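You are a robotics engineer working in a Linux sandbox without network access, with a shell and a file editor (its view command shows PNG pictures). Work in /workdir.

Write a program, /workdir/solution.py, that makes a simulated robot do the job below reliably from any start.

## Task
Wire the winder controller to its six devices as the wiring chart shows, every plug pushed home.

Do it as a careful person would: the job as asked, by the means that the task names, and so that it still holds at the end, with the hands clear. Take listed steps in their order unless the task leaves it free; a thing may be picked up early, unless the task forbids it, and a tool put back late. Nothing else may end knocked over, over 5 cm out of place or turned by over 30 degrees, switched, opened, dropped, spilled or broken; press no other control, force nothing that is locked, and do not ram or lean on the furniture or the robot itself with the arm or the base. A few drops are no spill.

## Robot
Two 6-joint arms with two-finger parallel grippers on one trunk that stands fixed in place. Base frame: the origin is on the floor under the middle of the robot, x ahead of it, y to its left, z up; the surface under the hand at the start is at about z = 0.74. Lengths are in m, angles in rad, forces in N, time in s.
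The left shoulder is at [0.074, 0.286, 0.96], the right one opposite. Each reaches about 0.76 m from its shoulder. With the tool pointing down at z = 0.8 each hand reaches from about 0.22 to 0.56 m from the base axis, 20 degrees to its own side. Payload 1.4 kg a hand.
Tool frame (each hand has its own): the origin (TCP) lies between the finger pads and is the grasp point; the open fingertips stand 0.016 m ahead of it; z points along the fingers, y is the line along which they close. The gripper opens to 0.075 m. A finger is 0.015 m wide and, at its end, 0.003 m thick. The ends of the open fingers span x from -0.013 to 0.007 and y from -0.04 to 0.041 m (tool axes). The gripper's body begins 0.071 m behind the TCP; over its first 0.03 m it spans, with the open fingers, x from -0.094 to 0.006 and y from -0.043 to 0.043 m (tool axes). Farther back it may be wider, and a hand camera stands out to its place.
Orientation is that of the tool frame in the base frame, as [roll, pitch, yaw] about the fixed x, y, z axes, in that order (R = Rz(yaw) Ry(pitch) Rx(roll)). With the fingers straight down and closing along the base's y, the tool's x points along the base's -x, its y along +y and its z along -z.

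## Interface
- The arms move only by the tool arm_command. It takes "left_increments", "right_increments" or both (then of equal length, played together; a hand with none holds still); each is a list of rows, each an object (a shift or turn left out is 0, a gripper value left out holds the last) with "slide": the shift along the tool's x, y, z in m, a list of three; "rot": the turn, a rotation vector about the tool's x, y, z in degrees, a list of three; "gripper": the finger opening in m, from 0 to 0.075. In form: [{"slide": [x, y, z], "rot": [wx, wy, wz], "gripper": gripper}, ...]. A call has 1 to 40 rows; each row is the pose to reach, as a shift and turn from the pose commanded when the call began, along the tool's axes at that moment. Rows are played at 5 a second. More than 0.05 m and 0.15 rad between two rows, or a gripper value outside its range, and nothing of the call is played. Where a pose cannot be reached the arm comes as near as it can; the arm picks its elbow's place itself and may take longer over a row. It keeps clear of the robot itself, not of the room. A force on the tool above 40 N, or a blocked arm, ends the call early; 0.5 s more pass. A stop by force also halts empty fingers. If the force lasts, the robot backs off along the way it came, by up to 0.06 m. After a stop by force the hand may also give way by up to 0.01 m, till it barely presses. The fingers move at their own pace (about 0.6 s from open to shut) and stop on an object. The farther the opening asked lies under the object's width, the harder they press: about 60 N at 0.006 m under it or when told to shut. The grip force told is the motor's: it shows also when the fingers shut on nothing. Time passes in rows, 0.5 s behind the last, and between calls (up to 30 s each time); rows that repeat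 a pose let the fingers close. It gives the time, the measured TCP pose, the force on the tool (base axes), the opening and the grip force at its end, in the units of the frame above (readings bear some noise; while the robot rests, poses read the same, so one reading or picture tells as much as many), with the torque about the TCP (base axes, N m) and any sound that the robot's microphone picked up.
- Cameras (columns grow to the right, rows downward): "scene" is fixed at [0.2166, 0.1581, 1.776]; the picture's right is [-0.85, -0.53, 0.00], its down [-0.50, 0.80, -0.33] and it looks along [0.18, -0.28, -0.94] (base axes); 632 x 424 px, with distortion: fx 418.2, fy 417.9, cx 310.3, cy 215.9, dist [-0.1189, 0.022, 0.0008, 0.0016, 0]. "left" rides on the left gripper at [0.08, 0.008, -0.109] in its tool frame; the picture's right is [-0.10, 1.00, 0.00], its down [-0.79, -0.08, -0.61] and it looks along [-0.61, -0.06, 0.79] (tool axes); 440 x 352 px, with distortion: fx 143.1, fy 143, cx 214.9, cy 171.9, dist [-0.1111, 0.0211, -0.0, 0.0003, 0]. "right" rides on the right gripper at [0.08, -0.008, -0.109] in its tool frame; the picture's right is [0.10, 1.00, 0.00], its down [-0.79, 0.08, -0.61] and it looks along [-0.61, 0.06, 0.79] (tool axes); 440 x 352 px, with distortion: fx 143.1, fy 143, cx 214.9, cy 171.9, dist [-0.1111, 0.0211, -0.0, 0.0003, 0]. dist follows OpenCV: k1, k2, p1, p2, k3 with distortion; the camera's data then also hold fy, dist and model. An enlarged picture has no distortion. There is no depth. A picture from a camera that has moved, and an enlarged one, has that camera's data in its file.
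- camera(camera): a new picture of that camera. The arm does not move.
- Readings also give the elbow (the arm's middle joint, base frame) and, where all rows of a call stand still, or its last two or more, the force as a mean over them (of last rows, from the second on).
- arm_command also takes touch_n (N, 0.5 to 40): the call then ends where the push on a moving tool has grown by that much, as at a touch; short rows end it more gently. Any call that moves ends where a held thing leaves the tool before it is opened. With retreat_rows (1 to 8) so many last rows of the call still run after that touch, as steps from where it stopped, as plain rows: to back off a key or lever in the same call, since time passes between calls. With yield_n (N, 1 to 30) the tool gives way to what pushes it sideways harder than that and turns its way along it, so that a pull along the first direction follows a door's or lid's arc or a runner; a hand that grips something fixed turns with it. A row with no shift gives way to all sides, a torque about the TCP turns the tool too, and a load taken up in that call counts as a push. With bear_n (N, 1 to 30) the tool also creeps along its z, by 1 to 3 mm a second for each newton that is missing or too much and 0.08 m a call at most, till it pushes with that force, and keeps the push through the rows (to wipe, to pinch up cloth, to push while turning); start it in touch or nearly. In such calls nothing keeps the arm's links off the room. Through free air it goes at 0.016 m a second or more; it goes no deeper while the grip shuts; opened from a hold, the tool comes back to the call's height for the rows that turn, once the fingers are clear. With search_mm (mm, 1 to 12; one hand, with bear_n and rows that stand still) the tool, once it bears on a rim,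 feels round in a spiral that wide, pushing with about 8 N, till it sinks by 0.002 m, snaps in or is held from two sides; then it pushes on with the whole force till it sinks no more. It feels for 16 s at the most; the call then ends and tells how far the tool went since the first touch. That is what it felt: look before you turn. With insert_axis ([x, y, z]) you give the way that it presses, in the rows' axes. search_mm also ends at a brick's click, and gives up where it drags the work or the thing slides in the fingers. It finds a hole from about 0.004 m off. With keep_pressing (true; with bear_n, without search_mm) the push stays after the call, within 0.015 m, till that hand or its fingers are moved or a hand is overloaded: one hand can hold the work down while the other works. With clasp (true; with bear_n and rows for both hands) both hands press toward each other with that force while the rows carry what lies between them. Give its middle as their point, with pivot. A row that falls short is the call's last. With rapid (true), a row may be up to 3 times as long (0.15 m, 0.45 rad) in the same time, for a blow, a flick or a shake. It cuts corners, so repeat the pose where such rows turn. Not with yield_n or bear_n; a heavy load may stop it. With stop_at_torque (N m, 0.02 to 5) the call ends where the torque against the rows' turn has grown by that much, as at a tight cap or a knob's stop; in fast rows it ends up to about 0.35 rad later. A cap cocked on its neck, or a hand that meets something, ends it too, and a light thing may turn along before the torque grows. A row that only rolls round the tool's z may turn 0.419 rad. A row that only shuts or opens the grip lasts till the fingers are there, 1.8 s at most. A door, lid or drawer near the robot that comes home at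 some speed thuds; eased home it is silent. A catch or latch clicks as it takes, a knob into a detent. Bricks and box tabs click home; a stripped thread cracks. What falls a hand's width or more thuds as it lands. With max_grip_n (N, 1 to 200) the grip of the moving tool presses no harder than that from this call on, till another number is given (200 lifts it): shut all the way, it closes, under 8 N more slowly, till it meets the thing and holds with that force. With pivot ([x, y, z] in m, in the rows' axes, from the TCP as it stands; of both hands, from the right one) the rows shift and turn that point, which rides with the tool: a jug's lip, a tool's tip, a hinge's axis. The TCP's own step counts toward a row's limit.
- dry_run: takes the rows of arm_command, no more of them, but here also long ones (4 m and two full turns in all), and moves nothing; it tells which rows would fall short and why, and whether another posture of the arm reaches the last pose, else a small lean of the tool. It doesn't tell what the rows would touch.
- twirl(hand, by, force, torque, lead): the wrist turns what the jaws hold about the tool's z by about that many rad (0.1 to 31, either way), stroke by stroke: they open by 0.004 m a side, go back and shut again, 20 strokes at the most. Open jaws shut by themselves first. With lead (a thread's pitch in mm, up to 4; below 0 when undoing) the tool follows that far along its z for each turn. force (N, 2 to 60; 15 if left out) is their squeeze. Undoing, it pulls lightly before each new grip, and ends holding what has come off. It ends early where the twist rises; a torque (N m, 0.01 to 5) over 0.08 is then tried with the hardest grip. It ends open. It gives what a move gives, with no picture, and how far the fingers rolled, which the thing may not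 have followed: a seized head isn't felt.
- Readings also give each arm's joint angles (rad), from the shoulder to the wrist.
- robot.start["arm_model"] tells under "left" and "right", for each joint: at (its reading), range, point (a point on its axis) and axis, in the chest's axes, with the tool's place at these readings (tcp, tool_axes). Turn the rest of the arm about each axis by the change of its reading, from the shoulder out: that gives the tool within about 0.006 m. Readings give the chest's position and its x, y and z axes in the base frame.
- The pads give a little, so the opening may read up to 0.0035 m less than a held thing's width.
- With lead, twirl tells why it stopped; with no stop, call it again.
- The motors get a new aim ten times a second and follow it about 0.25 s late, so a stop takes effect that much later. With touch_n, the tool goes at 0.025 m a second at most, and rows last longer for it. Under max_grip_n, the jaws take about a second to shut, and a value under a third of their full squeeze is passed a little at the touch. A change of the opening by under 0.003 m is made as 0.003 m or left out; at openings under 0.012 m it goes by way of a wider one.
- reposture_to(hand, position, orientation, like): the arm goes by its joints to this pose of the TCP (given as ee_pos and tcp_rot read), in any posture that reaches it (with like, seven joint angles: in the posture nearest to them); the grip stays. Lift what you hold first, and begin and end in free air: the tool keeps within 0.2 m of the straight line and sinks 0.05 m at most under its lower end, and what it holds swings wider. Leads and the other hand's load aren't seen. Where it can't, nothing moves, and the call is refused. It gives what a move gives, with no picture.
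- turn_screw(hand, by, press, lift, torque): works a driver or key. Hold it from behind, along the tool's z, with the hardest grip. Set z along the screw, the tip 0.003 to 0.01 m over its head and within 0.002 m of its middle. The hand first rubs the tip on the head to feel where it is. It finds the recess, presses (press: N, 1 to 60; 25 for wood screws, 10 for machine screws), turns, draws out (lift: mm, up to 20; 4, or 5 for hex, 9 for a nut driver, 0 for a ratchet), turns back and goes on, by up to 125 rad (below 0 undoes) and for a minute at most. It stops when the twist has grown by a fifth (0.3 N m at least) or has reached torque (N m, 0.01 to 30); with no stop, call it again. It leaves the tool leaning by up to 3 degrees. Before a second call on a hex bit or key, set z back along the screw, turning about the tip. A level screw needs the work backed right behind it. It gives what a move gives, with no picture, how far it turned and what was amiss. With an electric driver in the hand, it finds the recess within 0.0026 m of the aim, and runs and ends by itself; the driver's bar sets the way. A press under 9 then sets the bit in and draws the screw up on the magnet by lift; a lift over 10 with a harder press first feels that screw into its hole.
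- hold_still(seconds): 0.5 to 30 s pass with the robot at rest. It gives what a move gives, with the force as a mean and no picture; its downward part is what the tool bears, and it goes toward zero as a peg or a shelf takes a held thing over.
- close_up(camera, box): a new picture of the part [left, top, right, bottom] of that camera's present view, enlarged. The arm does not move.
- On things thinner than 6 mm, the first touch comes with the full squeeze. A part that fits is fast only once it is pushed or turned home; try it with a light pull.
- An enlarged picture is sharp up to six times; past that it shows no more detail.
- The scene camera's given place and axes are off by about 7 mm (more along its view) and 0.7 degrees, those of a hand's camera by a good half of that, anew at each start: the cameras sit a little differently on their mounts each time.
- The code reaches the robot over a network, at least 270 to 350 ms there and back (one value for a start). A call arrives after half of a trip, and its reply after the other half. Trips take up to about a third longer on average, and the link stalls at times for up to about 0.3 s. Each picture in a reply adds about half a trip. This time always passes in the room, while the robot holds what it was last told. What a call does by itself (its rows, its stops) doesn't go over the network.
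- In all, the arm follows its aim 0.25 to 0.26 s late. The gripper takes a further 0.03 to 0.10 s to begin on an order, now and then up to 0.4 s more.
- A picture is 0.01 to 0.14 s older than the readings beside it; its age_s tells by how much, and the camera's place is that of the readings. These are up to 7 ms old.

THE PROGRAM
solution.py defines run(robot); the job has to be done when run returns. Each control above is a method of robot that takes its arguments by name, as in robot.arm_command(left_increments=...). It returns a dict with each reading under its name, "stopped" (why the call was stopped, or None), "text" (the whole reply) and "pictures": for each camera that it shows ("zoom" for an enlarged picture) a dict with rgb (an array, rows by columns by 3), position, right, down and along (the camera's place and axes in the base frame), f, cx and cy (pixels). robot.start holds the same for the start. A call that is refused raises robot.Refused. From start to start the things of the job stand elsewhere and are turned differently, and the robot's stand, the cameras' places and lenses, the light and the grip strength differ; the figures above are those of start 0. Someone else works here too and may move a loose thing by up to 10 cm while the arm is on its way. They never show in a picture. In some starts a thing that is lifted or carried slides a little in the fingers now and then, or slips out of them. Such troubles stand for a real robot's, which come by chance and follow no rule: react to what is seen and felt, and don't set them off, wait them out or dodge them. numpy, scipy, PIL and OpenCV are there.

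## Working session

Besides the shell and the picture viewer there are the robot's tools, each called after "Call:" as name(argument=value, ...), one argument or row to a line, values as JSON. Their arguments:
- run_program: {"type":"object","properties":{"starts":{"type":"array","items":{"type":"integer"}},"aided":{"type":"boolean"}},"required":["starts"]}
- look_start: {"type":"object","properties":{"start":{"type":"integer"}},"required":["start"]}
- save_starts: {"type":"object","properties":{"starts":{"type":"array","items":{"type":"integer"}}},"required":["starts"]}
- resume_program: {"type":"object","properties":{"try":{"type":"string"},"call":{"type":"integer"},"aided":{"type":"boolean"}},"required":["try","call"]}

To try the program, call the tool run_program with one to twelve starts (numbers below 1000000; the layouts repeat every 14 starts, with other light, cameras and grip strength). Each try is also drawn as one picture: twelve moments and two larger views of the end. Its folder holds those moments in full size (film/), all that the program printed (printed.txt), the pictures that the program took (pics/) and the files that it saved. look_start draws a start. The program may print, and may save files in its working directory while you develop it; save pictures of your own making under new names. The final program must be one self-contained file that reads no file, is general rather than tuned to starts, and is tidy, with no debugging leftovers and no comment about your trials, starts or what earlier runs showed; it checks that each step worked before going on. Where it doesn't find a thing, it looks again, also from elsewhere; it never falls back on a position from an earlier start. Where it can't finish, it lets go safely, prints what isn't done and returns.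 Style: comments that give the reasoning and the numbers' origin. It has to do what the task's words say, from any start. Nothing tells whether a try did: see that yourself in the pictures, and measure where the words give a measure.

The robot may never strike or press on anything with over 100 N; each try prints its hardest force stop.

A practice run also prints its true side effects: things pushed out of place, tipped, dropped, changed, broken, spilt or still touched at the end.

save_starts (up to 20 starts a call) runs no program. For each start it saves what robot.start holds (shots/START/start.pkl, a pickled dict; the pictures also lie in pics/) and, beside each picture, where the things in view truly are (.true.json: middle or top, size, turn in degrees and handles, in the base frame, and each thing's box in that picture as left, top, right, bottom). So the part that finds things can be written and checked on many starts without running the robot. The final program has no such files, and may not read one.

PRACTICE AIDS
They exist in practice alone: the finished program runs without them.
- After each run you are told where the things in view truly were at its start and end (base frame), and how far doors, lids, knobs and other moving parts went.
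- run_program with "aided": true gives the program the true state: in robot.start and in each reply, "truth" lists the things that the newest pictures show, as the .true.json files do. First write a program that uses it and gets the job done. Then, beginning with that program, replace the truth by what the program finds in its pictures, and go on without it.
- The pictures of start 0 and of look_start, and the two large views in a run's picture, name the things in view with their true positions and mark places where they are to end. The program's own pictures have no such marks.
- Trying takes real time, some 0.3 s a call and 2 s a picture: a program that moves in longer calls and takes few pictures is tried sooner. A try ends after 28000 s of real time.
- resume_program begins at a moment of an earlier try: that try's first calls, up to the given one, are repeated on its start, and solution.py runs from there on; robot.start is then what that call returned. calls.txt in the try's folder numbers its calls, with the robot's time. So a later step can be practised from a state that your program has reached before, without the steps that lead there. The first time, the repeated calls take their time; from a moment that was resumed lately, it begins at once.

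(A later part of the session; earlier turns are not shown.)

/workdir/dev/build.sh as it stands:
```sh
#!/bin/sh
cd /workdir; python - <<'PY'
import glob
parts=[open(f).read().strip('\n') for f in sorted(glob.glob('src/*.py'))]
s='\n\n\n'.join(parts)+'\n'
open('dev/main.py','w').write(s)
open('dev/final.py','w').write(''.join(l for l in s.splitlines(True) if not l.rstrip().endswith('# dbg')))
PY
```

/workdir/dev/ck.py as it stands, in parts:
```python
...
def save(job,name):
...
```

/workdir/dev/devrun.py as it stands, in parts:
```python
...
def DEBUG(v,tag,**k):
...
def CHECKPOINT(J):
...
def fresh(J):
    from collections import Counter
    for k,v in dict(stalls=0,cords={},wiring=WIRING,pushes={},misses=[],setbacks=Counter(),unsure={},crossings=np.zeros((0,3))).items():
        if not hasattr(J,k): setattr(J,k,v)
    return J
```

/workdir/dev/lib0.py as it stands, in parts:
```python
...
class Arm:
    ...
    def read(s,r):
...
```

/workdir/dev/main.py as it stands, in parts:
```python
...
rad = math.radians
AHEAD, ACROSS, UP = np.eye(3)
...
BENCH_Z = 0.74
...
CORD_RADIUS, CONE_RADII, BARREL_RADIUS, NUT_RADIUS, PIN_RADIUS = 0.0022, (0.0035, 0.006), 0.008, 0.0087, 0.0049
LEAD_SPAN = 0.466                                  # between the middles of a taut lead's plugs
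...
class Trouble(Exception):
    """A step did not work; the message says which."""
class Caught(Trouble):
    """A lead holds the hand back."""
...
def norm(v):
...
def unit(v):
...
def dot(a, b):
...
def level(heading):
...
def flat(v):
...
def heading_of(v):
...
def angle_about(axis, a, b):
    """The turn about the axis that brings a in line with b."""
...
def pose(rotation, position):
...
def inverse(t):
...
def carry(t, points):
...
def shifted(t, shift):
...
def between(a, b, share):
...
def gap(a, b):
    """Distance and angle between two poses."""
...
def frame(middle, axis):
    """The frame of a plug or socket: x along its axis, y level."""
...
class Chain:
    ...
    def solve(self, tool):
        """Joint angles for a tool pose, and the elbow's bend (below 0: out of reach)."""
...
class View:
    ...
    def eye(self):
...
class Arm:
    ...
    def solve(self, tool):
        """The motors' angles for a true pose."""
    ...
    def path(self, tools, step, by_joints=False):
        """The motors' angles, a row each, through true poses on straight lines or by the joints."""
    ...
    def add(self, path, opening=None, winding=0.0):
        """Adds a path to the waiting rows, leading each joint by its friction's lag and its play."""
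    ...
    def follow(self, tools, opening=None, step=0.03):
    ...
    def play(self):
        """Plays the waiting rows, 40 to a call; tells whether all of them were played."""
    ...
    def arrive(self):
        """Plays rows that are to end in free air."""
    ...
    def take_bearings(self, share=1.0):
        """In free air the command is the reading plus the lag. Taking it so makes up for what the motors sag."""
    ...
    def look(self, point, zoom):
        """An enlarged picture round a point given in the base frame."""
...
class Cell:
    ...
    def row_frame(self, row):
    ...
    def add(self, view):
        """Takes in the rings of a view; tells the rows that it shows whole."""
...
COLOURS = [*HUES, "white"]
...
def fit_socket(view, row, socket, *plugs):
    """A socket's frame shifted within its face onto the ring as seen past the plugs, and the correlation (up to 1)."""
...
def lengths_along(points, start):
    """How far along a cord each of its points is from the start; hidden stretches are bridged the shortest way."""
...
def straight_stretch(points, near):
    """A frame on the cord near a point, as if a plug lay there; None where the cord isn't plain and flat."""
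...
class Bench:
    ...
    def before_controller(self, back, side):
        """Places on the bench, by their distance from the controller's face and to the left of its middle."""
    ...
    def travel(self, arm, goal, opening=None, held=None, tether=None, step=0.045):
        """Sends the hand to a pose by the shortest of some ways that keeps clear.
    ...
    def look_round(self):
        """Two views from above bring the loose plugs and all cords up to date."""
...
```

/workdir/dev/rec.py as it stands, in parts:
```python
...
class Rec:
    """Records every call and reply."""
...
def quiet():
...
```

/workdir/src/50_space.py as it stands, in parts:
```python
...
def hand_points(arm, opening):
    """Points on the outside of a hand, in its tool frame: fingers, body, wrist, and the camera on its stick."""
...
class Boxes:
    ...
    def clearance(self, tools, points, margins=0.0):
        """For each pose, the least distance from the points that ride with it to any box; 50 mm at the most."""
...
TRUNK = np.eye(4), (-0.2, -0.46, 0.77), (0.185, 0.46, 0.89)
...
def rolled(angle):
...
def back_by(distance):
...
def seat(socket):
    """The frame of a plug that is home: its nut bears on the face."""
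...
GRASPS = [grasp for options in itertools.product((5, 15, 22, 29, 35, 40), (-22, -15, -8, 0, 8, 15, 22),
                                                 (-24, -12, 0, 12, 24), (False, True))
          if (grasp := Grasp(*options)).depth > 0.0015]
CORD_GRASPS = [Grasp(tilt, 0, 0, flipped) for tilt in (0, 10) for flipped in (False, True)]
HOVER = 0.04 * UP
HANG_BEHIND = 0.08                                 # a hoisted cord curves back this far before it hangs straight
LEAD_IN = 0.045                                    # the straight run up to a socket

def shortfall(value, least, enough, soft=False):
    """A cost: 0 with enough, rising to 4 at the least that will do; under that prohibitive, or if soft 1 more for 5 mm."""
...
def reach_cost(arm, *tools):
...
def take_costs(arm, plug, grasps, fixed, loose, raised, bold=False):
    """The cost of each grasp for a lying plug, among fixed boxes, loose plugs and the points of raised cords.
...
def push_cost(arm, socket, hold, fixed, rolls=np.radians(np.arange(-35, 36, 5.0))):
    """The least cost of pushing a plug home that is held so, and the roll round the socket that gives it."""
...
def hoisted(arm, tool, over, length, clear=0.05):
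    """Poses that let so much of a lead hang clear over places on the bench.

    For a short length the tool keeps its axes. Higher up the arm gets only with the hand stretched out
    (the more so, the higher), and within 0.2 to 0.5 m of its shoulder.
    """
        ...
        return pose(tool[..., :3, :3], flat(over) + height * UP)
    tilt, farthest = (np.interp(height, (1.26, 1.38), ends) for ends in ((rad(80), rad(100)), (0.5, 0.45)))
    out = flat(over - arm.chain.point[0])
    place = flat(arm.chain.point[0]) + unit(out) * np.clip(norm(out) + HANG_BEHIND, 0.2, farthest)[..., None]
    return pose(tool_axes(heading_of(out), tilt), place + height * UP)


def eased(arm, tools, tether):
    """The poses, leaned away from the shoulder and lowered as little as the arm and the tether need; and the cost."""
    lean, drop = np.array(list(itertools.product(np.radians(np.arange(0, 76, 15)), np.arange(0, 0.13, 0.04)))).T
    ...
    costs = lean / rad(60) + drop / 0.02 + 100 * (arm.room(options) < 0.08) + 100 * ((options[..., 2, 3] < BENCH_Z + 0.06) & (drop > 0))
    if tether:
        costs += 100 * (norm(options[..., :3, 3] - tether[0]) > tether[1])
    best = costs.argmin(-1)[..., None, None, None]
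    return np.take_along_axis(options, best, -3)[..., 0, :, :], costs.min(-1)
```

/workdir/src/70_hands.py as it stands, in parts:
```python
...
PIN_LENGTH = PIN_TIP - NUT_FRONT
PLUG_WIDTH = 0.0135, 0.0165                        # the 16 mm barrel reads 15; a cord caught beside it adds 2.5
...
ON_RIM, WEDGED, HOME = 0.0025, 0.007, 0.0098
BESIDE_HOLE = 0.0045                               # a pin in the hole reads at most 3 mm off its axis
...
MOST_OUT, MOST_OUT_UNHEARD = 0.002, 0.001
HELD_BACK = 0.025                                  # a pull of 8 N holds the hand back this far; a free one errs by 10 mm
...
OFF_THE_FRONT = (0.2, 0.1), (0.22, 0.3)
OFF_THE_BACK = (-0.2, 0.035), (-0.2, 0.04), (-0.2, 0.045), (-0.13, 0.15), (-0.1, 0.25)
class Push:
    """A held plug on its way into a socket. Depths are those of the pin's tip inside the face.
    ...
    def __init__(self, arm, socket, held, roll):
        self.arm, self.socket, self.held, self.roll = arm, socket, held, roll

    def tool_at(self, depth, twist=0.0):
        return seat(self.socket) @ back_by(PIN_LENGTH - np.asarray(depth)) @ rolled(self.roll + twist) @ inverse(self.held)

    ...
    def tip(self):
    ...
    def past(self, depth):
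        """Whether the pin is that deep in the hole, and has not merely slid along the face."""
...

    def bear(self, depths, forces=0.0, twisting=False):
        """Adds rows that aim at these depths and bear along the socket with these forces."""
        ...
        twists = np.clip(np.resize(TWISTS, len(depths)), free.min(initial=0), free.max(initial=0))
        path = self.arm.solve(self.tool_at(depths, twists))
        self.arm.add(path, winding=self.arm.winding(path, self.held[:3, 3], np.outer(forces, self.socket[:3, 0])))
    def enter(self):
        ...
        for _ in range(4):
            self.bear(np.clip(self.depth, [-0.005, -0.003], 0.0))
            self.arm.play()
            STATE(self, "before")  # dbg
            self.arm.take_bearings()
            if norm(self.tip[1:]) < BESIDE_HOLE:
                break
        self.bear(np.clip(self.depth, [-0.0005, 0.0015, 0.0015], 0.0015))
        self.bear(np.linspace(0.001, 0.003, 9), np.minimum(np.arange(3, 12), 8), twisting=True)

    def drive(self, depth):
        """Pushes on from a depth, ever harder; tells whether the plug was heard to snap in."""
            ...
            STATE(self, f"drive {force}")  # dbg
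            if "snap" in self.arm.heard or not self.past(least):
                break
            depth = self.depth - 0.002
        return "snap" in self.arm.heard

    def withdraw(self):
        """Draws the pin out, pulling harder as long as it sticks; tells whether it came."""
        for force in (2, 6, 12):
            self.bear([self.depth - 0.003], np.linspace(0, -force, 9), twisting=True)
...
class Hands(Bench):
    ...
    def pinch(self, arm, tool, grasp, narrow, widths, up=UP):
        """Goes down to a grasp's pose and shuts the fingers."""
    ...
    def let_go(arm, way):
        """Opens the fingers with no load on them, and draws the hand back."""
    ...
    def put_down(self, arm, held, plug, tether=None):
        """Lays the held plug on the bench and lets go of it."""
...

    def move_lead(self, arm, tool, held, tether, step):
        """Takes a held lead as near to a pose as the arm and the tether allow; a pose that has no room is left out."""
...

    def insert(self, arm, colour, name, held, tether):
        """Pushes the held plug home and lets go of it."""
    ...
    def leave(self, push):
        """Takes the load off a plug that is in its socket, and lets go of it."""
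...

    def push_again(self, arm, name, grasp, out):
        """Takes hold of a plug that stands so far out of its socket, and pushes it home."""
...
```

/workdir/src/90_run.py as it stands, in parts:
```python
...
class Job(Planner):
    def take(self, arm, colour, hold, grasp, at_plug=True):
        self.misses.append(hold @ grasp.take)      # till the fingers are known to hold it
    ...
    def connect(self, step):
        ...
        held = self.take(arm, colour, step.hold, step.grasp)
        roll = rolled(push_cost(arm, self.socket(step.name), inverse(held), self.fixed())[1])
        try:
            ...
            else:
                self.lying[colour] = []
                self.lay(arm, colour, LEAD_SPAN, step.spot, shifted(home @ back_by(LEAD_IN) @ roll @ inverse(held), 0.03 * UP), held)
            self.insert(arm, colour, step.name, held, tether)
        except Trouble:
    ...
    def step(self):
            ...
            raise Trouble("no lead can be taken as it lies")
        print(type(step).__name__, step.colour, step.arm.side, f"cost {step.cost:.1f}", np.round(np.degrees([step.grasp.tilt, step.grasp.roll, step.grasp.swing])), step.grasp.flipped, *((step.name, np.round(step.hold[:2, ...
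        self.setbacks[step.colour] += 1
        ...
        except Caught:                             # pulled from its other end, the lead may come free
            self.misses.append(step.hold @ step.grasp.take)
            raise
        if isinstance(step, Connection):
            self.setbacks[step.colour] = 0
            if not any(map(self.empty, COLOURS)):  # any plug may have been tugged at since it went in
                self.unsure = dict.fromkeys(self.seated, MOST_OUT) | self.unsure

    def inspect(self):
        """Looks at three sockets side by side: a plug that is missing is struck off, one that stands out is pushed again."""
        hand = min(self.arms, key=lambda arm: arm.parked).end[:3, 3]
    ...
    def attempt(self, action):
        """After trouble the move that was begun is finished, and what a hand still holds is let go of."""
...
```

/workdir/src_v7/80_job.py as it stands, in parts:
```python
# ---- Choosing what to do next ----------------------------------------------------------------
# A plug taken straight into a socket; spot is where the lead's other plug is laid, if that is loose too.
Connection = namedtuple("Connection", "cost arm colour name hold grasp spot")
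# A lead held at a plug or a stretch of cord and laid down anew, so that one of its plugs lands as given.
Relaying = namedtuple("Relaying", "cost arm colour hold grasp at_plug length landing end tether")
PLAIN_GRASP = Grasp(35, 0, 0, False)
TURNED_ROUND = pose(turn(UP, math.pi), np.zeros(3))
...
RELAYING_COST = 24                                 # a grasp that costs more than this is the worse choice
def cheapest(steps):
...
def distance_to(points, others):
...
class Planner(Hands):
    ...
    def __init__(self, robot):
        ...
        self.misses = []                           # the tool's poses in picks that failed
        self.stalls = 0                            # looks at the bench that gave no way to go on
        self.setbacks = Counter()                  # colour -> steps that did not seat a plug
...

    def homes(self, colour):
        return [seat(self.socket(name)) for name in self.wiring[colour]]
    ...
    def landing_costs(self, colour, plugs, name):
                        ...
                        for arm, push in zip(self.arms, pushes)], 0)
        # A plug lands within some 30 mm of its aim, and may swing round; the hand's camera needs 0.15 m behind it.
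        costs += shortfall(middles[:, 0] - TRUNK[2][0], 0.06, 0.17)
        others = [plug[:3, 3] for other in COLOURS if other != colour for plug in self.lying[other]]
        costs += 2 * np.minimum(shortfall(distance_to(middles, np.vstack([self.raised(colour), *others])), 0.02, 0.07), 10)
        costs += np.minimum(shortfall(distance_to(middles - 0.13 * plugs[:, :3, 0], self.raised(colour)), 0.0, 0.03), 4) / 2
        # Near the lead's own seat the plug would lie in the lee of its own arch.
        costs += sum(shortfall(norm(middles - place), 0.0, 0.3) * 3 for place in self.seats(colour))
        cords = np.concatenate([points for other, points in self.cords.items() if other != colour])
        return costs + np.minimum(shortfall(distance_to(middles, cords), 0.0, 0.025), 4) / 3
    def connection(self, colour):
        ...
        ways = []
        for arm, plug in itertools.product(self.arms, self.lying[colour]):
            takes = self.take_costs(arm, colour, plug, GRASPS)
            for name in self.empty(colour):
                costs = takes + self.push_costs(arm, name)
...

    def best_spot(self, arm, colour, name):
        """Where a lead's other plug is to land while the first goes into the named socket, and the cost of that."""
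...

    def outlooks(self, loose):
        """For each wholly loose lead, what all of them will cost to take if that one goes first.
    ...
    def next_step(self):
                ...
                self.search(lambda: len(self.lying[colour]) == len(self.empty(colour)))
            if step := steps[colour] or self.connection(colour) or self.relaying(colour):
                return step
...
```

View /workdir/v/m.png

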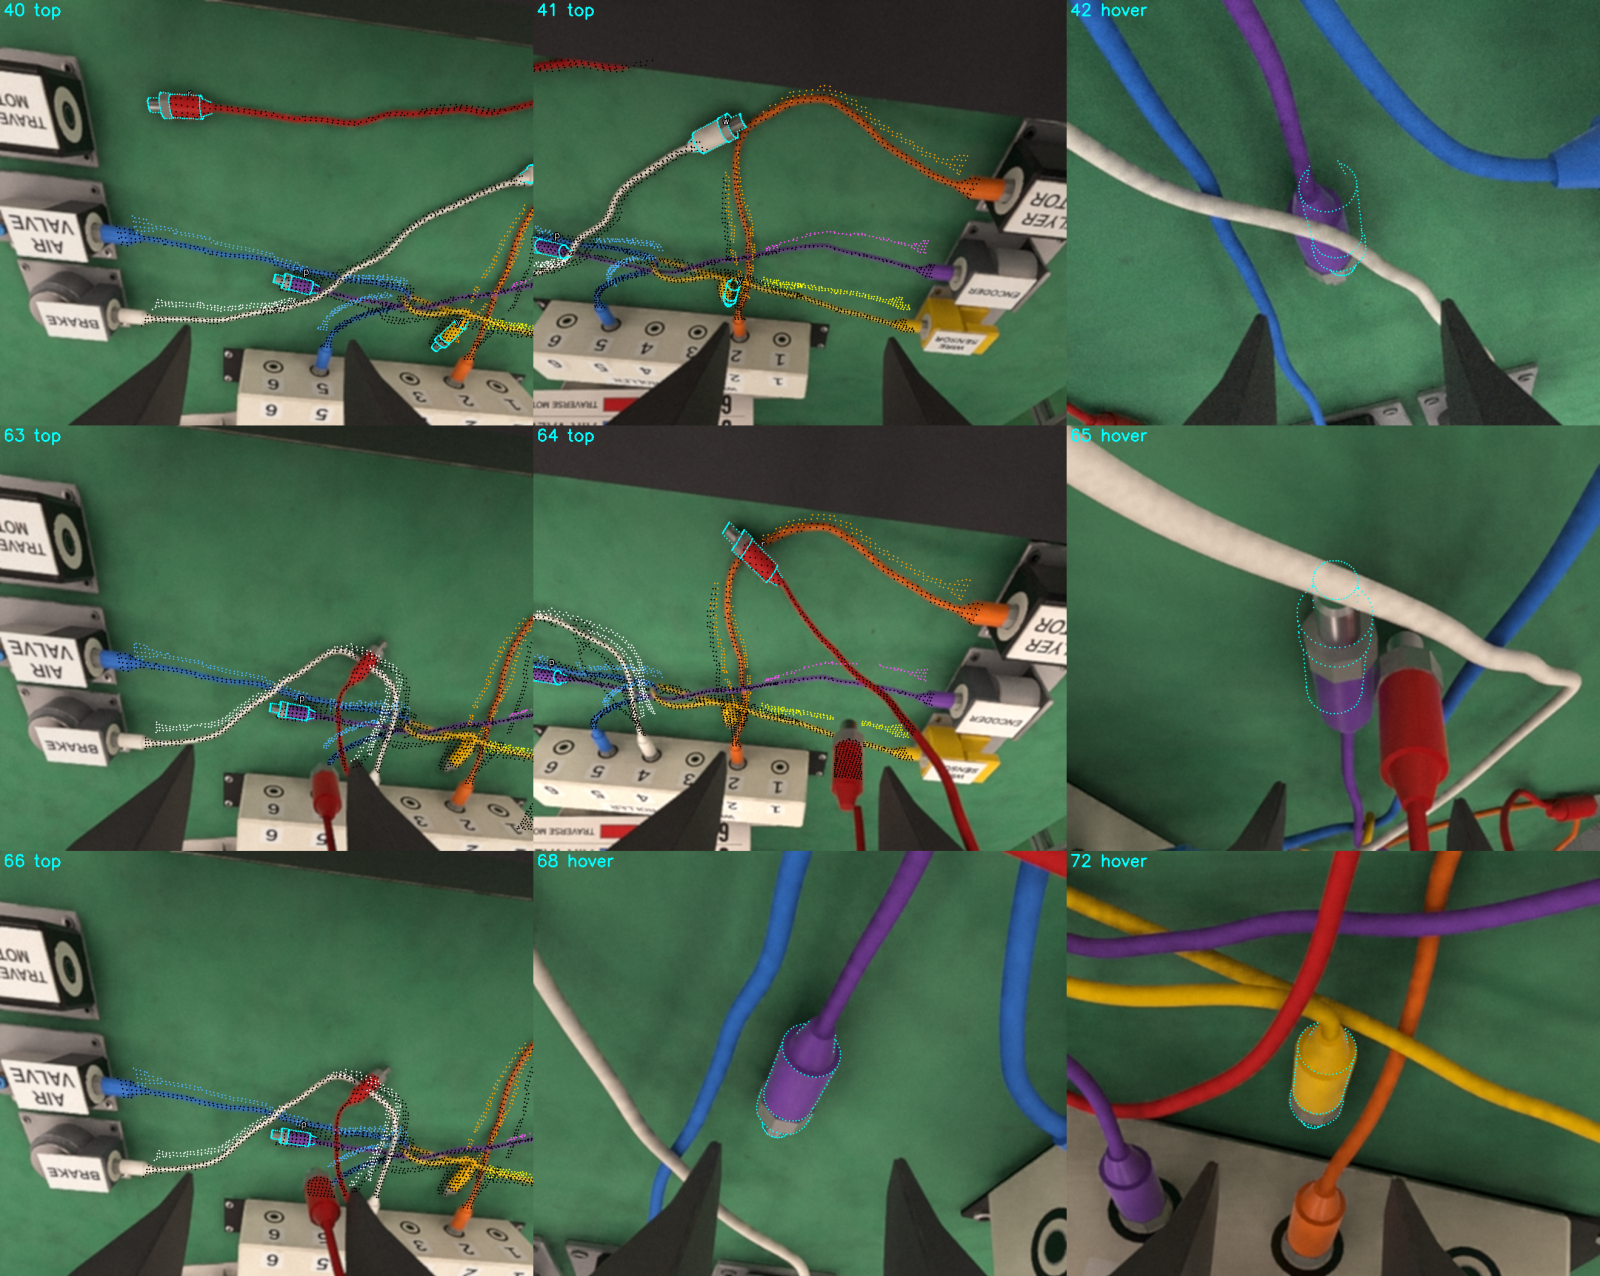

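```bash
cd /workdir; python - <<'PY'
def sub(path, old, new):
    s=open(path).read(); assert s.count(old)==1,(path,old,s.count(old)); open(path,'w').write(s.replace(old,new))
P='src/50_space.py'
sub(P,'HANG_BEHIND = 0.08                                 # a hoisted cord curves back this far before it hangs straight\n',
'''HANG_BEHIND = 0.047                                # a hoisted cord curves back this far before it hangs straight
DRAG = 0.05                                        # pulled along for its own length, a plug trails straight behind its cord
''')
sub(P,'''(the more so, the higher), and within 0.2 to 0.5 m of its shoulder.''','''(the more so, the higher), and within about 0.25 to 0.5 m of its shoulder.''')
sub(P,'((rad(80), rad(100)), (0.5, 0.45)))','((rad(80), rad(100)), (0.53, 0.45)))')
sub(P,'np.clip(norm(out) + HANG_BEHIND, 0.2, farthest)','np.clip(norm(out) + HANG_BEHIND, 0.26, farthest)')
sub(P,'''def eased(arm, tools, tether):
    """The poses, leaned away from the shoulder and lowered as little as the arm and the tether need; and the cost."""''',
'''def eased(arm, tools):
    """The poses, leaned away from the shoulder and lowered as little as the arm needs; and the cost."""''')
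sub(P,'''    if tether:
        costs += 100 * (norm(options[..., :3, 3] - tether[0]) > tether[1])
''','')

P='src/70_hands.py'
sub(P,'''        self.arm, self.socket, self.held, self.roll = arm, socket, held, roll

''','''        self.arm, self.socket, self.held, self.roll = arm, socket, held, roll
        self.aside = np.zeros(3)                   # how far off the hole's middle the pin is to meet the face

''')
sub(P,'''    def bear(self, depths, forces=0.0, twisting=False):''','''    def bear(self, depths, forces=0.0, twisting=False, aside=0.0):''')
sub(P,'''path = self.arm.solve(self.tool_at(depths, twists))''','''path = self.arm.solve(shifted(self.tool_at(depths, twists), aside))''')
sub(P,'''            self.bear(np.clip(self.depth, [-0.005, -0.003], 0.0))
''','''            self.bear(np.clip(self.depth, [-0.005, -0.003], 0.0), aside=self.aside)
''')
sub(P,'''            if norm(self.tip[1:]) < BESIDE_HOLE:
                break
        self.bear(np.clip(self.depth, [-0.0005, 0.0015, 0.0015], 0.0015))
        self.bear(np.linspace(0.001, 0.003, 9), np.minimum(np.arange(3, 12), 8), twisting=True)
''','''            if norm((self.tip - self.aside @ self.socket[:3, :3])[1:]) < BESIDE_HOLE:
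                break
        self.bear(np.clip(self.depth, [-0.0005, 0.0015, 0.0015], 0.0015), aside=self.aside)
        self.bear(np.linspace(0.001, 0.003, 9), np.minimum(np.arange(3, 12), 8), twisting=True, aside=self.aside)
''')
sub(P,'''            if "snap" in self.arm.heard or not self.past(least):
                break
            depth = self.depth - 0.002
''','''            if "snap" in self.arm.heard or not self.past(least):
                break
            depth = self.depth - 0.002
        # A pin that slid away over the face will slide the same way again: from farther back, that takes it over the hole.
        if self.depth < ON_RIM:
            self.aside -= 0.0015 * self.socket[:3, 1:3] @ unit(self.tip[1:])
''')
sub(P,'''    def withdraw(self):
        """Draws the pin out, pulling harder as long as it sticks; tells whether it came."""
        for force in (2, 6, 12):''','''    def withdraw(self, forces=(2, 6, 12)):
        """Draws the pin out, pulling harder as long as it sticks; tells whether it came."""
        for force in forces:''')
a=open(P).read()
i=a.index('    def move_lead('); j=a.index('    def insert(')
a=a[:i]+'''    def move_lead(self, arm, tool, held, step):
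        """Takes a held lead as near to a pose as the arm allows; a pose that has no room is left out."""
        tool, cost = eased(arm, tool)
        print("  lay", np.round(tool[:3, 3], 3), f"{cost:.1f}") if cost else None  # dbg
        if cost < 50 and self.fixed().clearance(tool, hand_points(arm, arm.width)) > 0.01:
            self.travel(arm, tool, held=held, step=step)

    def draw_out(self, arm, colour, length, top, held):
        """Lifts a lead out from under other cords till it hangs, and on to the top pose. One that is caught is
        slackened and pulled from elsewhere, and in the end put back."""
        start, to_controller = arm.end, inverse(self.cell.row_frame("controller"))
        beyond, side, _ = carry(to_controller, start[:3, 3])
        cord = carry(to_controller, self.cords[colour])
        at_wall = ((cord[:, 0] > -0.06) & (np.abs(cord[:, 1]) < 0.22)).any()
        way = OFF_THE_BACK if beyond > 0.04 else OFF_THE_FRONT
        pulls = [(way if at_wall or beyond > 0.04 else (), side), (way, side + math.copysign(0.12, side)), (OFF_THE_FRONT, -side / 2)]
        # A plugged-in lead that spans this one rides up on its far plug, and slips off within 0.17 m.
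        clear = 0.17 if self.seated else 0.05
        for way, side in pulls:
            tool = start
            for back, height in way:
                tool = pose(start[:3, :3], flat(self.before_controller(back, side)) + (BENCH_Z + min(height, length)) * UP)
                self.move_lead(arm, tool, held, 0.025)
            for tool, step in ((hoisted(arm, tool, tool[:3, 3], length, clear), 0.04), (top, 0.025)):
                self.move_lead(arm, tool, held, step)
                aim = arm.end
                free = arm.play() and gap(arm.tool, aim)[0] < HELD_BACK
                print("  hoist", np.round(aim[:3, 3], 3), np.round((arm.tool - aim)[:3, 3] * 1000), arm.force, arm.width, arm.hitch or "")  # dbg
                if not free:
                    break
            else:
                return arm.take_bearings()         # a stop on the way has left the command unsure
        self.travel(arm, start, held=held)
        arm.follow([shifted(start, -0.6 * HOVER)])
        self.let_go(arm, UP)
        arm.arrive()
        raise Caught(f"the {colour} lead is caught")

    def lay(self, arm, colour, length, spot, end, held):
        """Draws a lead out, and lays it down on top of the others.

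        The plug at that length from the hand touches down on the spot; the hand ends at the end pose.
        """
        top = hoisted(arm, end, spot, length)
        self.draw_out(arm, colour, length, top, held)
        # The hand comes down in an arc round the spot, with the lead nearly taut: slack would topple the plug any way round.
        away, radius = flat(end[:3, 3] - spot), 0.92 * length
        out = 0.7 * min(radius, norm(away))
        halfway = flat(spot) + out * unit(away) + (BENCH_Z + math.sqrt(radius ** 2 - out ** 2)) * UP
        self.move_lead(arm, shifted(top, -0.035 * UP), held, 0.015)
        self.move_lead(arm, pose(between(top, end, 0.5)[:3, :3], halfway), held, 0.035)
        self.travel(arm, end, held=held, step=0.03)

'''+a[j:]
i=a.index('    def push_again(')
a=a[:i]+'''    def take_seated(self, arm, name, grasp, out):
        """Takes hold of a plug that stands so far out of its socket."""
        roll = push_cost(arm, self.socket(name), grasp.hold, self.fixed())[1]
        plug = seat(self.socket(name)) @ back_by(out)
        up = (plug @ rolled(roll))[:3, 2]
        self.travel(arm, shifted(plug @ rolled(roll) @ grasp.hold, 0.04 * up), 0.045)
        view = arm.look(plug[:3, 3], 3.5)
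        seen, score = fit_socket(view, name[0], self.socket(name), plug)
        DEBUG(view, "again", plug=plug, socket=seen)  # dbg
        socket = seen if score > 0.7 else self.socket(name)
        plug = seat(socket) @ back_by(out) @ rolled(roll)
        self.pinch(arm, plug @ grasp.hold, grasp, 2 * BARREL_RADIUS + 0.002, PLUG_WIDTH, up)
        return Push(arm, socket, inverse(arm.tool) @ plug, roll)

    def push_again(self, arm, name, grasp, out):
        push = self.take_seated(arm, name, grasp, out)
        push.drive(PIN_LENGTH - out - 0.002)
        self.leave(push)

    def unplug(self, arm, name, grasp):
        """Pulls a plug out of its socket and gives its frame in the tool's."""
        self.unsure[name] = MOST_OUT
        push = self.take_seated(arm, name, grasp, 0.0)
        if not push.withdraw((14, 22, 28, 33)):
            self.leave(push)
            raise Trouble(f"the {self.seated[name]} plug did not come out")
        del self.seated[name], self.unsure[name]
        arm.follow([push.tool_at(PIN_LENGTH - LEAD_IN)], step=0.015)
        return push.held
'''
open(P,'w').write(a)

P='src/80_job.py'
sub(P,'''# A plug taken straight into a socket; spot is where the lead's other plug is laid, if that is loose too.
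Connection = namedtuple("Connection", "cost arm colour name hold grasp spot")
''','''# A plug taken straight into a socket, from the bench or out of the source socket.
# If the lead's other plug is loose too, that touches down on the spot.
Connection = namedtuple("Connection", "cost arm colour name hold grasp spot source", defaults=[None])
''')
sub(P,'''        self.stalls = 0 ''','''        self.touchdowns = []                       # where the loose plug of the lead in work was let down before
        self.caught = set()                        # colours of leads whose loose plug is held back by other cords
        self.stalls = 0 ''')
sub(P,'''        # A plug lands within some 30 mm of its aim, and may swing round; the hand's camera needs 0.15 m behind it.
        costs += shortfall(middles[:, 0] - TRUNK[2][0], 0.06, 0.17)
''','''        # A plug lands within some 30 mm of its aim, and the hand is 43 mm wide to either side of it.
        costs += shortfall(middles[:, 0] - TRUNK[2][0], 0.045, 0.13)
''')
sub(P,'''        # Near the lead's own seat the plug would lie in the lee of its own arch.
        costs += sum(shortfall(norm(middles - place), 0.0, 0.3) * 3 for place in self.seats(colour))
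''','')
a=open(P).read()
i=a.index('    def best_spot('); j=a.index('    def outlooks(')
a=a[:i]+'''    def replugging(self, colour):
        """The cheapest way to pull a begun lead out of its socket and start it anew. Its loose plug need not
        be got at for that, and is drawn back out of whatever it has run into."""
        (source,), ways = set(self.wiring[colour]) - set(self.empty(colour)), []
        for arm, name in itertools.product(self.arms, self.wiring[colour]):
            costs = (self.push_costs(arm, source) + self.push_costs(arm, name)) / 2 + [grasp.cost for grasp in GRASPS]
            cost, spot = self.best_spot(arm, colour, name)
            ways.append(Connection(costs.min() + cost, arm, colour, name, seat(self.socket(source)), GRASPS[costs.argmin()], spot, source))
        return cheapest(ways)

    def best_spot(self, arm, colour, name):
        """Where a lead's other plug is to touch down while the first goes into the named socket, and the cost of that.

        The best is a spot so far off that the plug is dragged a little; slack leaves more to chance.
        """
        home, (other,) = seat(self.socket(name)), set(self.wiring[colour]) - {name}
        spots = self.spots()
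        out = flat(spots - home[:3, 3])
        drag, bend = norm(out) - (LEAD_SPAN - 0.01), np.abs(angle_about(UP, -home[:3, 0], out))
        keep = (drag > -0.25) & (bend < rad(75))
        spots, ways, drag, bend = spots[keep], unit(out[keep]), drag[keep], bend[keep]
        beyond = norm(flat(hoisted(arm, home, spots, LEAD_SPAN)[:, :3, 3] - spots)) - HANG_BEHIND
        costs = (self.landing_costs(colour, frame(spots - np.maximum(drag, 0)[:, None] * ways, ways), other)
                 + ((drag - DRAG) / 0.06) ** 2 + (bend / rad(35)) ** 2 + (beyond / 0.03) ** 2)
        costs += sum(5 * np.exp(-(norm(spots - before) / 0.04) ** 2) for before in self.touchdowns)
        return min(costs.min(), 25), spots[costs.argmin()]

    def holds(self, colour):
        """Ways to get hold of a lead: (frame there, whether it is a plug's, length of lead to the plug to be laid).

        A cord's frame points toward that plug, which is the farther one. A begun lead is held at its loose plug only.
        """
        points, begun = self.cords[colour], bool(self.seats(colour))
        holds = [(plug, True, 0.0 if begun else LEAD_SPAN) for plug in self.lying[colour]]
        if len(points) > 20 and not begun:
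            ends = [*(plug[:3, 3] for plug in self.lying[colour]), points[norm(points - points.mean(0)).argmax()]]
            along = lengths_along(points, ends[0])
            others = np.concatenate([cord for other, cord in self.cords.items() if other != colour])
            # The fingers keep 25 mm from a plug's cone, and clear of the other cords.
            for length in np.arange(0.07, min(LEAD_SPAN, along.max()) - 0.06, 0.02):
                stretch = straight_stretch(points, points[np.abs(along - length).argmin()])
                if stretch is not None and distance_to(stretch[None, :3, 3], others)[0] > 0.011:
                    local = carry(inverse(stretch), points)
                    near = norm(local) < 0.02
                    if (local[near, 0] @ (along[near] - along[near].mean()) > 0) != (length < LEAD_SPAN / 2):
                        stretch = stretch @ TURNED_ROUND
                    holds.append((stretch, False, max(length, LEAD_SPAN - length)))
        return holds

    def relaying(self, colour):
        """The cheapest way to lay a lead anew, so that one of its plugs can be taken."""
        seats, fixed, takes = self.seats(colour), self.fixed(), []
        for (hold, at_plug, length), arm in itertools.product(self.holds(colour), self.arms):
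            grasps = GRASPS if at_plug else CORD_GRASPS
            costs = self.take_costs(arm, colour, hold, grasps) + 2 * (not at_plug)
            takes.append((costs.min(), arm, hold, grasps[costs.argmin()], at_plug, length))
        spots, ways = self.spots()[::3], level(np.radians(np.arange(0, 360, 30)))
        landings = frame(np.repeat(spots, len(ways), 0), np.tile(ways, (len(spots), 1)))
        placing = np.min([self.landing_costs(colour, landings, name) for name in self.empty(colour)], 0)
        for place in seats:
            # The plug is to lie well away from its lead's own arch, and its cord is not to double back.
            out = landings[:, :3, 3] - place
            placing += 3 * shortfall(norm(out), 0.0, 0.3) + 4 * (1 - dot(landings[:, :3, 0], unit(out))) + 100 * (norm(out) > LEAD_SPAN - 0.02)
        landings, placing = landings[placing < placing.min() + 12], placing[placing < placing.min() + 12]
        steps = []
        for cost, arm, hold, grasp, at_plug, length in sorted(takes, key=lambda take: take[0])[:8]:
            ends = landings @ back_by(length) @ (TURNED_ROUND if at_plug and length else np.eye(4))
            tools = shifted(ends @ grasp.hold, HOVER)
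            costs = placing + reach_cost(arm, tools, ends @ grasp.hold) + 100 * (distance_to(ends[:, :3, 3], self.spots()) > 0.04)
            fair = costs < 50
            if fair.any():
                costs[fair] += shortfall(fixed.clearance(tools[fair], hand_points(arm, 0.028)), 0.01, 0.03)
                costs[fair] += eased(arm, hoisted(arm, tools[fair], landings[fair, :3, 3], length))[1]
                best = costs.argmin()
                steps.append(Relaying(cost + costs[best], arm, colour, hold, grasp, at_plug, length, landings[best], ends[best]))
        return cheapest(steps)

    def second_best(self, colour):
        """What to do with a lead that cannot be plugged in as it lies."""
        step = None if colour in self.caught else self.relaying(colour)
        if self.seats(colour) and (step is None or step.cost > RELAYING_COST):
            return self.replugging(colour) or step
        return step

'''+a[j:]
open(P,'w').write(a)
sub(P,'length landing end tether")','length landing end")')
sub(P,'''        for arm, plug in itertools.product(self.arms, self.lying[colour]):
            takes = self.take_costs(arm, colour, plug, GRASPS)
''','''        for arm, plug in itertools.product(self.arms, [] if colour in self.caught else self.lying[colour]):
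            takes = self.take_costs(arm, colour, plug, GRASPS)
''')
sub(P,'or self.connection(colour) or self.relaying(colour):','or self.connection(colour) or self.second_best(colour):')

P='src/90_run.py'
a=open(P).read()
i=a.index('    def take(self'); j=a.index('        roll = rolled(push_cost')
a=a[:i]+'''    def tether(self, colour):
        """For a begun lead its seat, and how far from there its loose plug can get."""
        return next(((place, LEAD_SPAN - 0.005) for place in self.seats(colour)), None)

    def take(self, arm, colour, hold, grasp, at_plug=True):
        self.misses.append(hold @ grasp.take)      # till the fingers are known to hold it
        held = (self.take_plug if at_plug else self.take_cord)(arm, colour, hold, grasp)
        self.misses.pop()
        return held

    def relay(self, step):
        held = self.take(step.arm, step.colour, step.hold, step.grasp, step.at_plug)
        self.lying[step.colour] = []
        if step.length:
            end = shifted(step.end @ step.grasp.hold, HOVER)
            self.lay(step.arm, step.colour, step.length, carry(step.landing, DRAG * AHEAD), end, held)
            self.let_go(step.arm, UP)
        else:
            self.put_down(step.arm, held, step.landing, self.tether(step.colour))

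    def connect(self, step):
        arm, colour, home = step.arm, step.colour, seat(self.socket(step.name))
        if step.source:
            self.pushes[arm.side, step.source] += [1 + (grasp.tilt == step.grasp.tilt) for grasp in GRASPS]
            self.caught.discard(colour)
        held = self.unplug(arm, step.source, step.grasp) if step.source else self.take(arm, colour, step.hold, step.grasp)
        tether = self.tether(colour)
'''+a[j:]
open(P,'w').write(a)
sub(P,'''                self.lying[colour] = []
                self.lay(arm''','''                self.lying[colour] = []
                self.touchdowns.append(step.spot)
                self.lay(arm''')
sub(P,'''            self.misses.append(step.hold @ step.grasp.take)
            raise
        if isinstance(step, Connection):
            self.setbacks[step.colour] = 0
''','''            self.misses.append(step.hold @ step.grasp.take)
            if self.seats(step.colour):
                self.caught.add(step.colour)
            raise
        if isinstance(step, Connection) and not step.source:
            self.setbacks[step.colour] = 0
            if not self.empty(step.colour):
                self.touchdowns = []
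''')
sub(P,'''"spot", step.spot) if''','''"spot", step.spot, step.source) if''')
PY
sh dev/build.sh; sed -i 's/dict(stalls=0,/dict(stalls=0,touchdowns=[],caught=set(),/' dev/devrun.py; cd dev; python t56.py 030_start105/s0 030_start105/s2 030_start105/s4 030_start105/s5 030_start105/s8 030_start105/s13 | cut -c1-200
```

```text
030_start105 s0 43 [] {}
    red rank 8.6 outlook 20.8 6.3 right ('right', 2) [ 0.22  -0.355]
    orange rank 13.5 outlook 26.5 2.8 right ('left', 0) [0.266 0.203]
    yellow rank 30.6 outlook 42.9 5.8 right ('left', 2) [ 0.303 -0.378]
    blue rank 0.2 outlook 13.7 0.7 right ('right', 1) [0.411 0.147]
    purple rank 7.1 outlook 19.7 4.3 right ('left', 1) [ 0.423 -0.4  ]
    white rank 40.8 outlook 54.5 0.0 right ('right', 0) [0.361 0.204]
  -> ('Connection', 'blue', 'right', np.float64(0.7), array([35., -8.,  0.]), False, array([0.411 , 0.1469]), None)
030_start105 s2 69 ['blue', 'blue'] {'blue': 0}
    red rank 4.6 outlook 10.7 6.2 right ('right', 2) [ 0.221 -0.355]
    orange rank 1.4 outlook 7.7 5.4 right ('left', 0) [0.266 0.202]
    yellow rank 1.8 outlook 7.7 7.2 right ('left', 2) [0.284 0.09 ]
    purple rank 5.8 outlook 11.7 7.1 right ('left', 1) [ 0.403 -0.344]
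    white rank 7.9 outlook 15.6 0.0 right ('right', 0) [0.358 0.204]
  -> ('Connection', 'orange', 'right', np.float64(5.4), array([35.,  0.,  0.]), False, array([0.2658, 0.2024]), None)
030_start105 s4 100 ['blue', 'blue', 'orange', 'orange'] {'blue': 0, 'orange': 0}
    red rank 4.9 outlook 9.6 9.9 right ('right', 2) [ 0.221 -0.355]
    yellow rank 1.8 outlook 7.1 7.2 right ('left', 2) [0.284 0.09 ]
    purple rank 6.0 outlook 11.3 7.1 right ('left', 1) [ 0.403 -0.344]
    white rank 10.8 outlook 17.0 3.8 right ('right', 0) [ 0.344 -0.254]
  -> ('Connection', 'yellow', 'right', np.float64(7.2), array([35.,  0.,  0.]), False, array([0.2843, 0.0899]), None)
030_start105 s5 114 ['blue', 'blue', 'orange', 'orange', 'yellow'] {'blue': 0, 'orange': 0, 'yellow': 0}
    red rank 5.0 outlook 8.8 9.1 right ('right', 2) [ 0.221 -0.355]
    yellow rank -15.0 outlook 0.0 None
    purple rank 1.6 outlook 6.1 6.6 right ('left', 1) [ 0.404 -0.344]
    white rank 28.9 outlook 33.9 4.3 right ('right', 0) [ 0.344 -0.254]
  -> ('Connection', 'yellow', 'left', np.float64(6.4), array([29.,  0.,  0.]), False, array([0.412 , 0.2269]), None)
030_start105 s8 153 ['blue', 'blue', 'orange', 'orange', 'yellow', 'purple', 'white'] {'blue': 0, 'orange': 0, 'yellow': 1, 'purple': 0, 'white': 0}
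    red rank 2.8 outlook 5.7 11.1 right ('right', 2) [ 0.221 -0.355]
    yellow rank -10.0 outlook 0.0 14.1 left ('controller', 0) [ 0.418 -0.027]
    purple rank -15.0 outlook 0.0 None
    white rank -15.0 outlook 0.0 None
  -> ('Connection', 'purple', 'right', np.float64(4.8), array([35.,  0.,  0.]), False, array([0.322 , 0.2268]), None)
030_start105 s13 222 ['blue', 'blue', 'orange', 'orange', 'yellow', 'purple', 'white', 'white', 'red'] {'blue': 0, 'orange': 0, 'yellow': 2, 'purple': 1, 'white': 0, 'red': 0}
    red rank -15.0 outlook 0.0 None
    yellow rank -5.0 outlook 0.0 None
    purple rank -10.0 outlook 0.0 None
  -> ('Connection', 'red', 'right', np.float64(6.9), array([35.,  0.,  0.]), False, array([ 0.2334, -0.423 ]), None)
```

```bash
cd /workdir; python - <<'PY'
def sub(path, old, new):
    s=open(path).read(); assert s.count(old)==1,(path,old,s.count(old)); open(path,'w').write(s.replace(old,new))
P='src/80_job.py'
sub(P,'''        self.caught = set()                        # colours of leads whose loose plug is held back by other cords
''','''        self.caught = set()                        # the sockets of begun leads whose loose plug is held back by other cords
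''')
sub(P,'''    def homes(self, colour):''','''    def tangled(self, colour):
        return any(name in self.caught and name in self.seated for name in self.wiring[colour])

    def homes(self, colour):''')
sub(P,'[] if colour in self.caught else','[] if self.tangled(colour) else')
sub(P,'None if colour in self.caught else','None if self.tangled(colour) else')
P='src/90_run.py'
sub(P,'''            self.caught.discard(colour)
''','''        self.caught -= set(self.wiring[colour])
''')
sub(P,'''            if self.seats(step.colour):
                self.caught.add(step.colour)
''','''            self.caught |= set(self.wiring[step.colour]) & set(self.seated)
''')
PY
sh dev/build.sh; cat > dev/exp30.py <<'PY'
import sys
sys.path.insert(0,'/workdir/dev')
from devrun import *
def run(robot):
    robot=rec.Rec(robot); rec.quiet()
    J=Job(robot); J.attempt(J.prepare)
    for k in range(8):
        CHECKPOINT(J)
        begun=[c for c in COLOURS if len(J.seats(c))==1]
        if k in (1,2,5,6) and begun:
            J.caught|=set(J.wiring[begun[0]])&set(J.seated)
        J.attempt(J.inspect if J.unsure else J.step)
        print('   lying',{c:[(np.round(p[:2,3],3).tolist(),round(math.degrees(heading_of(p[:3,0])))) for p in J.lying[c]] for c in begun})
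    J.look_round(); ck.save(J,'end')
PY
sed -i 's/        print(type(step).__name__, step.colour/        print("   seen", {c: [(np.round(p[:3, 3], 3).tolist(), round(math.degrees(heading_of(p[:3, 0])))) for p in self.lying[c]] for c in COLOURS if len(self.seats(c)) == 1})  # dbg\n&/' src/90_run.py; sed -i "/print('   lying'/d" dev/exp30.py; sh dev/build.sh; cp dev/exp30.py solution.py; cd dev; python t56.py 030_start105/s5 | tail -1
```

```text
  -> ('Connection', 'yellow', 'left', np.float64(6.4), array([29.,  0.,  0.]), False, array([0.412 , 0.2269]), None)
```

Call:
run_program(
  starts=[98,107],
)

```text
start 98: the program ran to its end; ended at 460 s after 175 calls; force stops 1, the hardest at 40 N; side effects: none; picture: runs/031_start98/film.png
truly, at the start (base frame, m): orange lead middle [0.342, -0.021, 0.743]; orange plug middle [0.319, 0.212, 0.748], turned 5.0 degrees; orange plug middle [0.364, -0.254, 0.748], turned -174.0 degrees; purple lead middle [0.52, -0.221, 0.743]; purple plug middle [0.467, 0.007, 0.748], turned 13.0 degrees; purple plug middle [0.573, -0.448, 0.748], turned -167.0 degrees; yellow lead middle [0.425, -0.181, 0.743]; yellow plug middle [0.401, 0.052, 0.748], turned 6.0 degrees; yellow plug middle [0.448, -0.413, 0.748], turned -175.0 degrees; red lead middle [0.302, -0.123, 0.743]; red plug middle [0.311, 0.111, 0.748], turned -2.0 degrees; red plug middle [0.292, -0.357, 0.748], turned 178.0 degrees; blue lead middle [0.527, -0.051, 0.743]; blue plug middle [0.537, 0.183, 0.748], turned -3.0 degrees; blue plug middle [0.516, -0.284, 0.749], turned 175.0 degrees; white lead middle [0.416, -0.035, 0.744]
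truly, at the end (base frame, m): orange lead middle [0.335, -0.022, 0.743]; orange plug middle [0.319, 0.211, 0.748], turned 4.0 degrees; orange plug middle [0.364, -0.254, 0.748], turned -171.0 degrees; purple lead middle [0.495, -0.228, 0.743]; purple plug middle [0.463, -0.003, 0.748], turned -6.0 degrees; purple plug middle [0.572, -0.447, 0.748], turned -163.0 degrees; yellow lead middle [0.422, -0.18, 0.743]; yellow plug middle [0.4, 0.053, 0.748], turned 3.0 degrees; yellow plug middle [0.448, -0.412, 0.748], turned -174.0 degrees; red lead middle [0.313, -0.125, 0.743]; red plug middle [0.312, 0.108, 0.748], turned -1.0 degrees; red plug middle [0.294, -0.357, 0.748], turned 167.0 degrees; blue lead middle [0.407, -0.246, 0.76]; blue plug middle [0.554, -0.19, 0.782], turned -90.0 degrees; blue plug middle [0.425, -0.424, 0.782], turned -180.0 degrees; white lead middle [0.456, -0.237, 0.762]

start 107: the program ran to its end; ended at 502 s after 187 calls; force stops 1, the hardest at 40 N; side effects: none; picture: runs/031_start107/film.png
truly, at the start (base frame, m): orange lead middle [0.242, -0.023, 0.743]; orange plug middle [0.217, 0.21, 0.748], turned 6.0 degrees; orange plug middle [0.266, -0.255, 0.748], turned -174.0 degrees; purple lead middle [0.42, -0.168, 0.744]; purple plug middle [0.384, 0.058, 0.748], turned -5.0 degrees; purple plug middle [0.464, -0.393, 0.748], turned -178.0 degrees; yellow lead middle [0.287, -0.176, 0.743]; yellow plug middle [0.269, 0.057, 0.748], turned 4.0 degrees; yellow plug middle [0.304, -0.41, 0.748], turned -176.0 degrees; red lead middle [0.177, -0.106, 0.743]; red plug middle [0.176, 0.128, 0.748], turned 0.0 degrees; red plug middle [0.177, -0.34, 0.748], turned -180.0 degrees; blue lead middle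 [0.443, -0.011, 0.743]; blue plug middle [0.478, 0.22, 0.748], turned -8.0 degrees; blue plug middle [0.401, -0.241, 0.748], turned 170.0 degrees; white lead middle [0.373, -0.084, 0.743]
truly, at the end (base frame, m): orange lead middle [0.236, -0.025, 0.743]; orange plug middle [0.217, 0.208, 0.748], turned 6.0 degrees; orange plug middle [0.251, -0.259, 0.748], turned -175.0 degrees; purple lead middle [0.312, 0.028, 0.758]; purple plug middle [0.325, 0.224, 0.782], turned 0.0 degrees; purple plug middle [0.454, -0.07, 0.782], turned -90.0 degrees; yellow lead middle [0.399, 0.081, 0.763]; yellow plug middle [0.454, 0.05, 0.782], turned -91.0 degrees; yellow plug middle [0.415, 0.224, 0.782], turned 0.0 degrees; red lead middle [0.177, -0.106, 0.743]; red plug middle [0.176, 0.128, 0.748], turned 0.0 degrees; red plug middle [0.177, -0.34, 0.748], turned -180.0 degrees; blue lead middle [0.431, -0.01, 0.743]; blue plug middle [0.478, 0.219, 0.748], turned -9.0 degrees; blue plug middle [0.398, -0.241, 0.748], turned -177.0 degrees; white lead middle [0.359, -0.083, 0.743]
```

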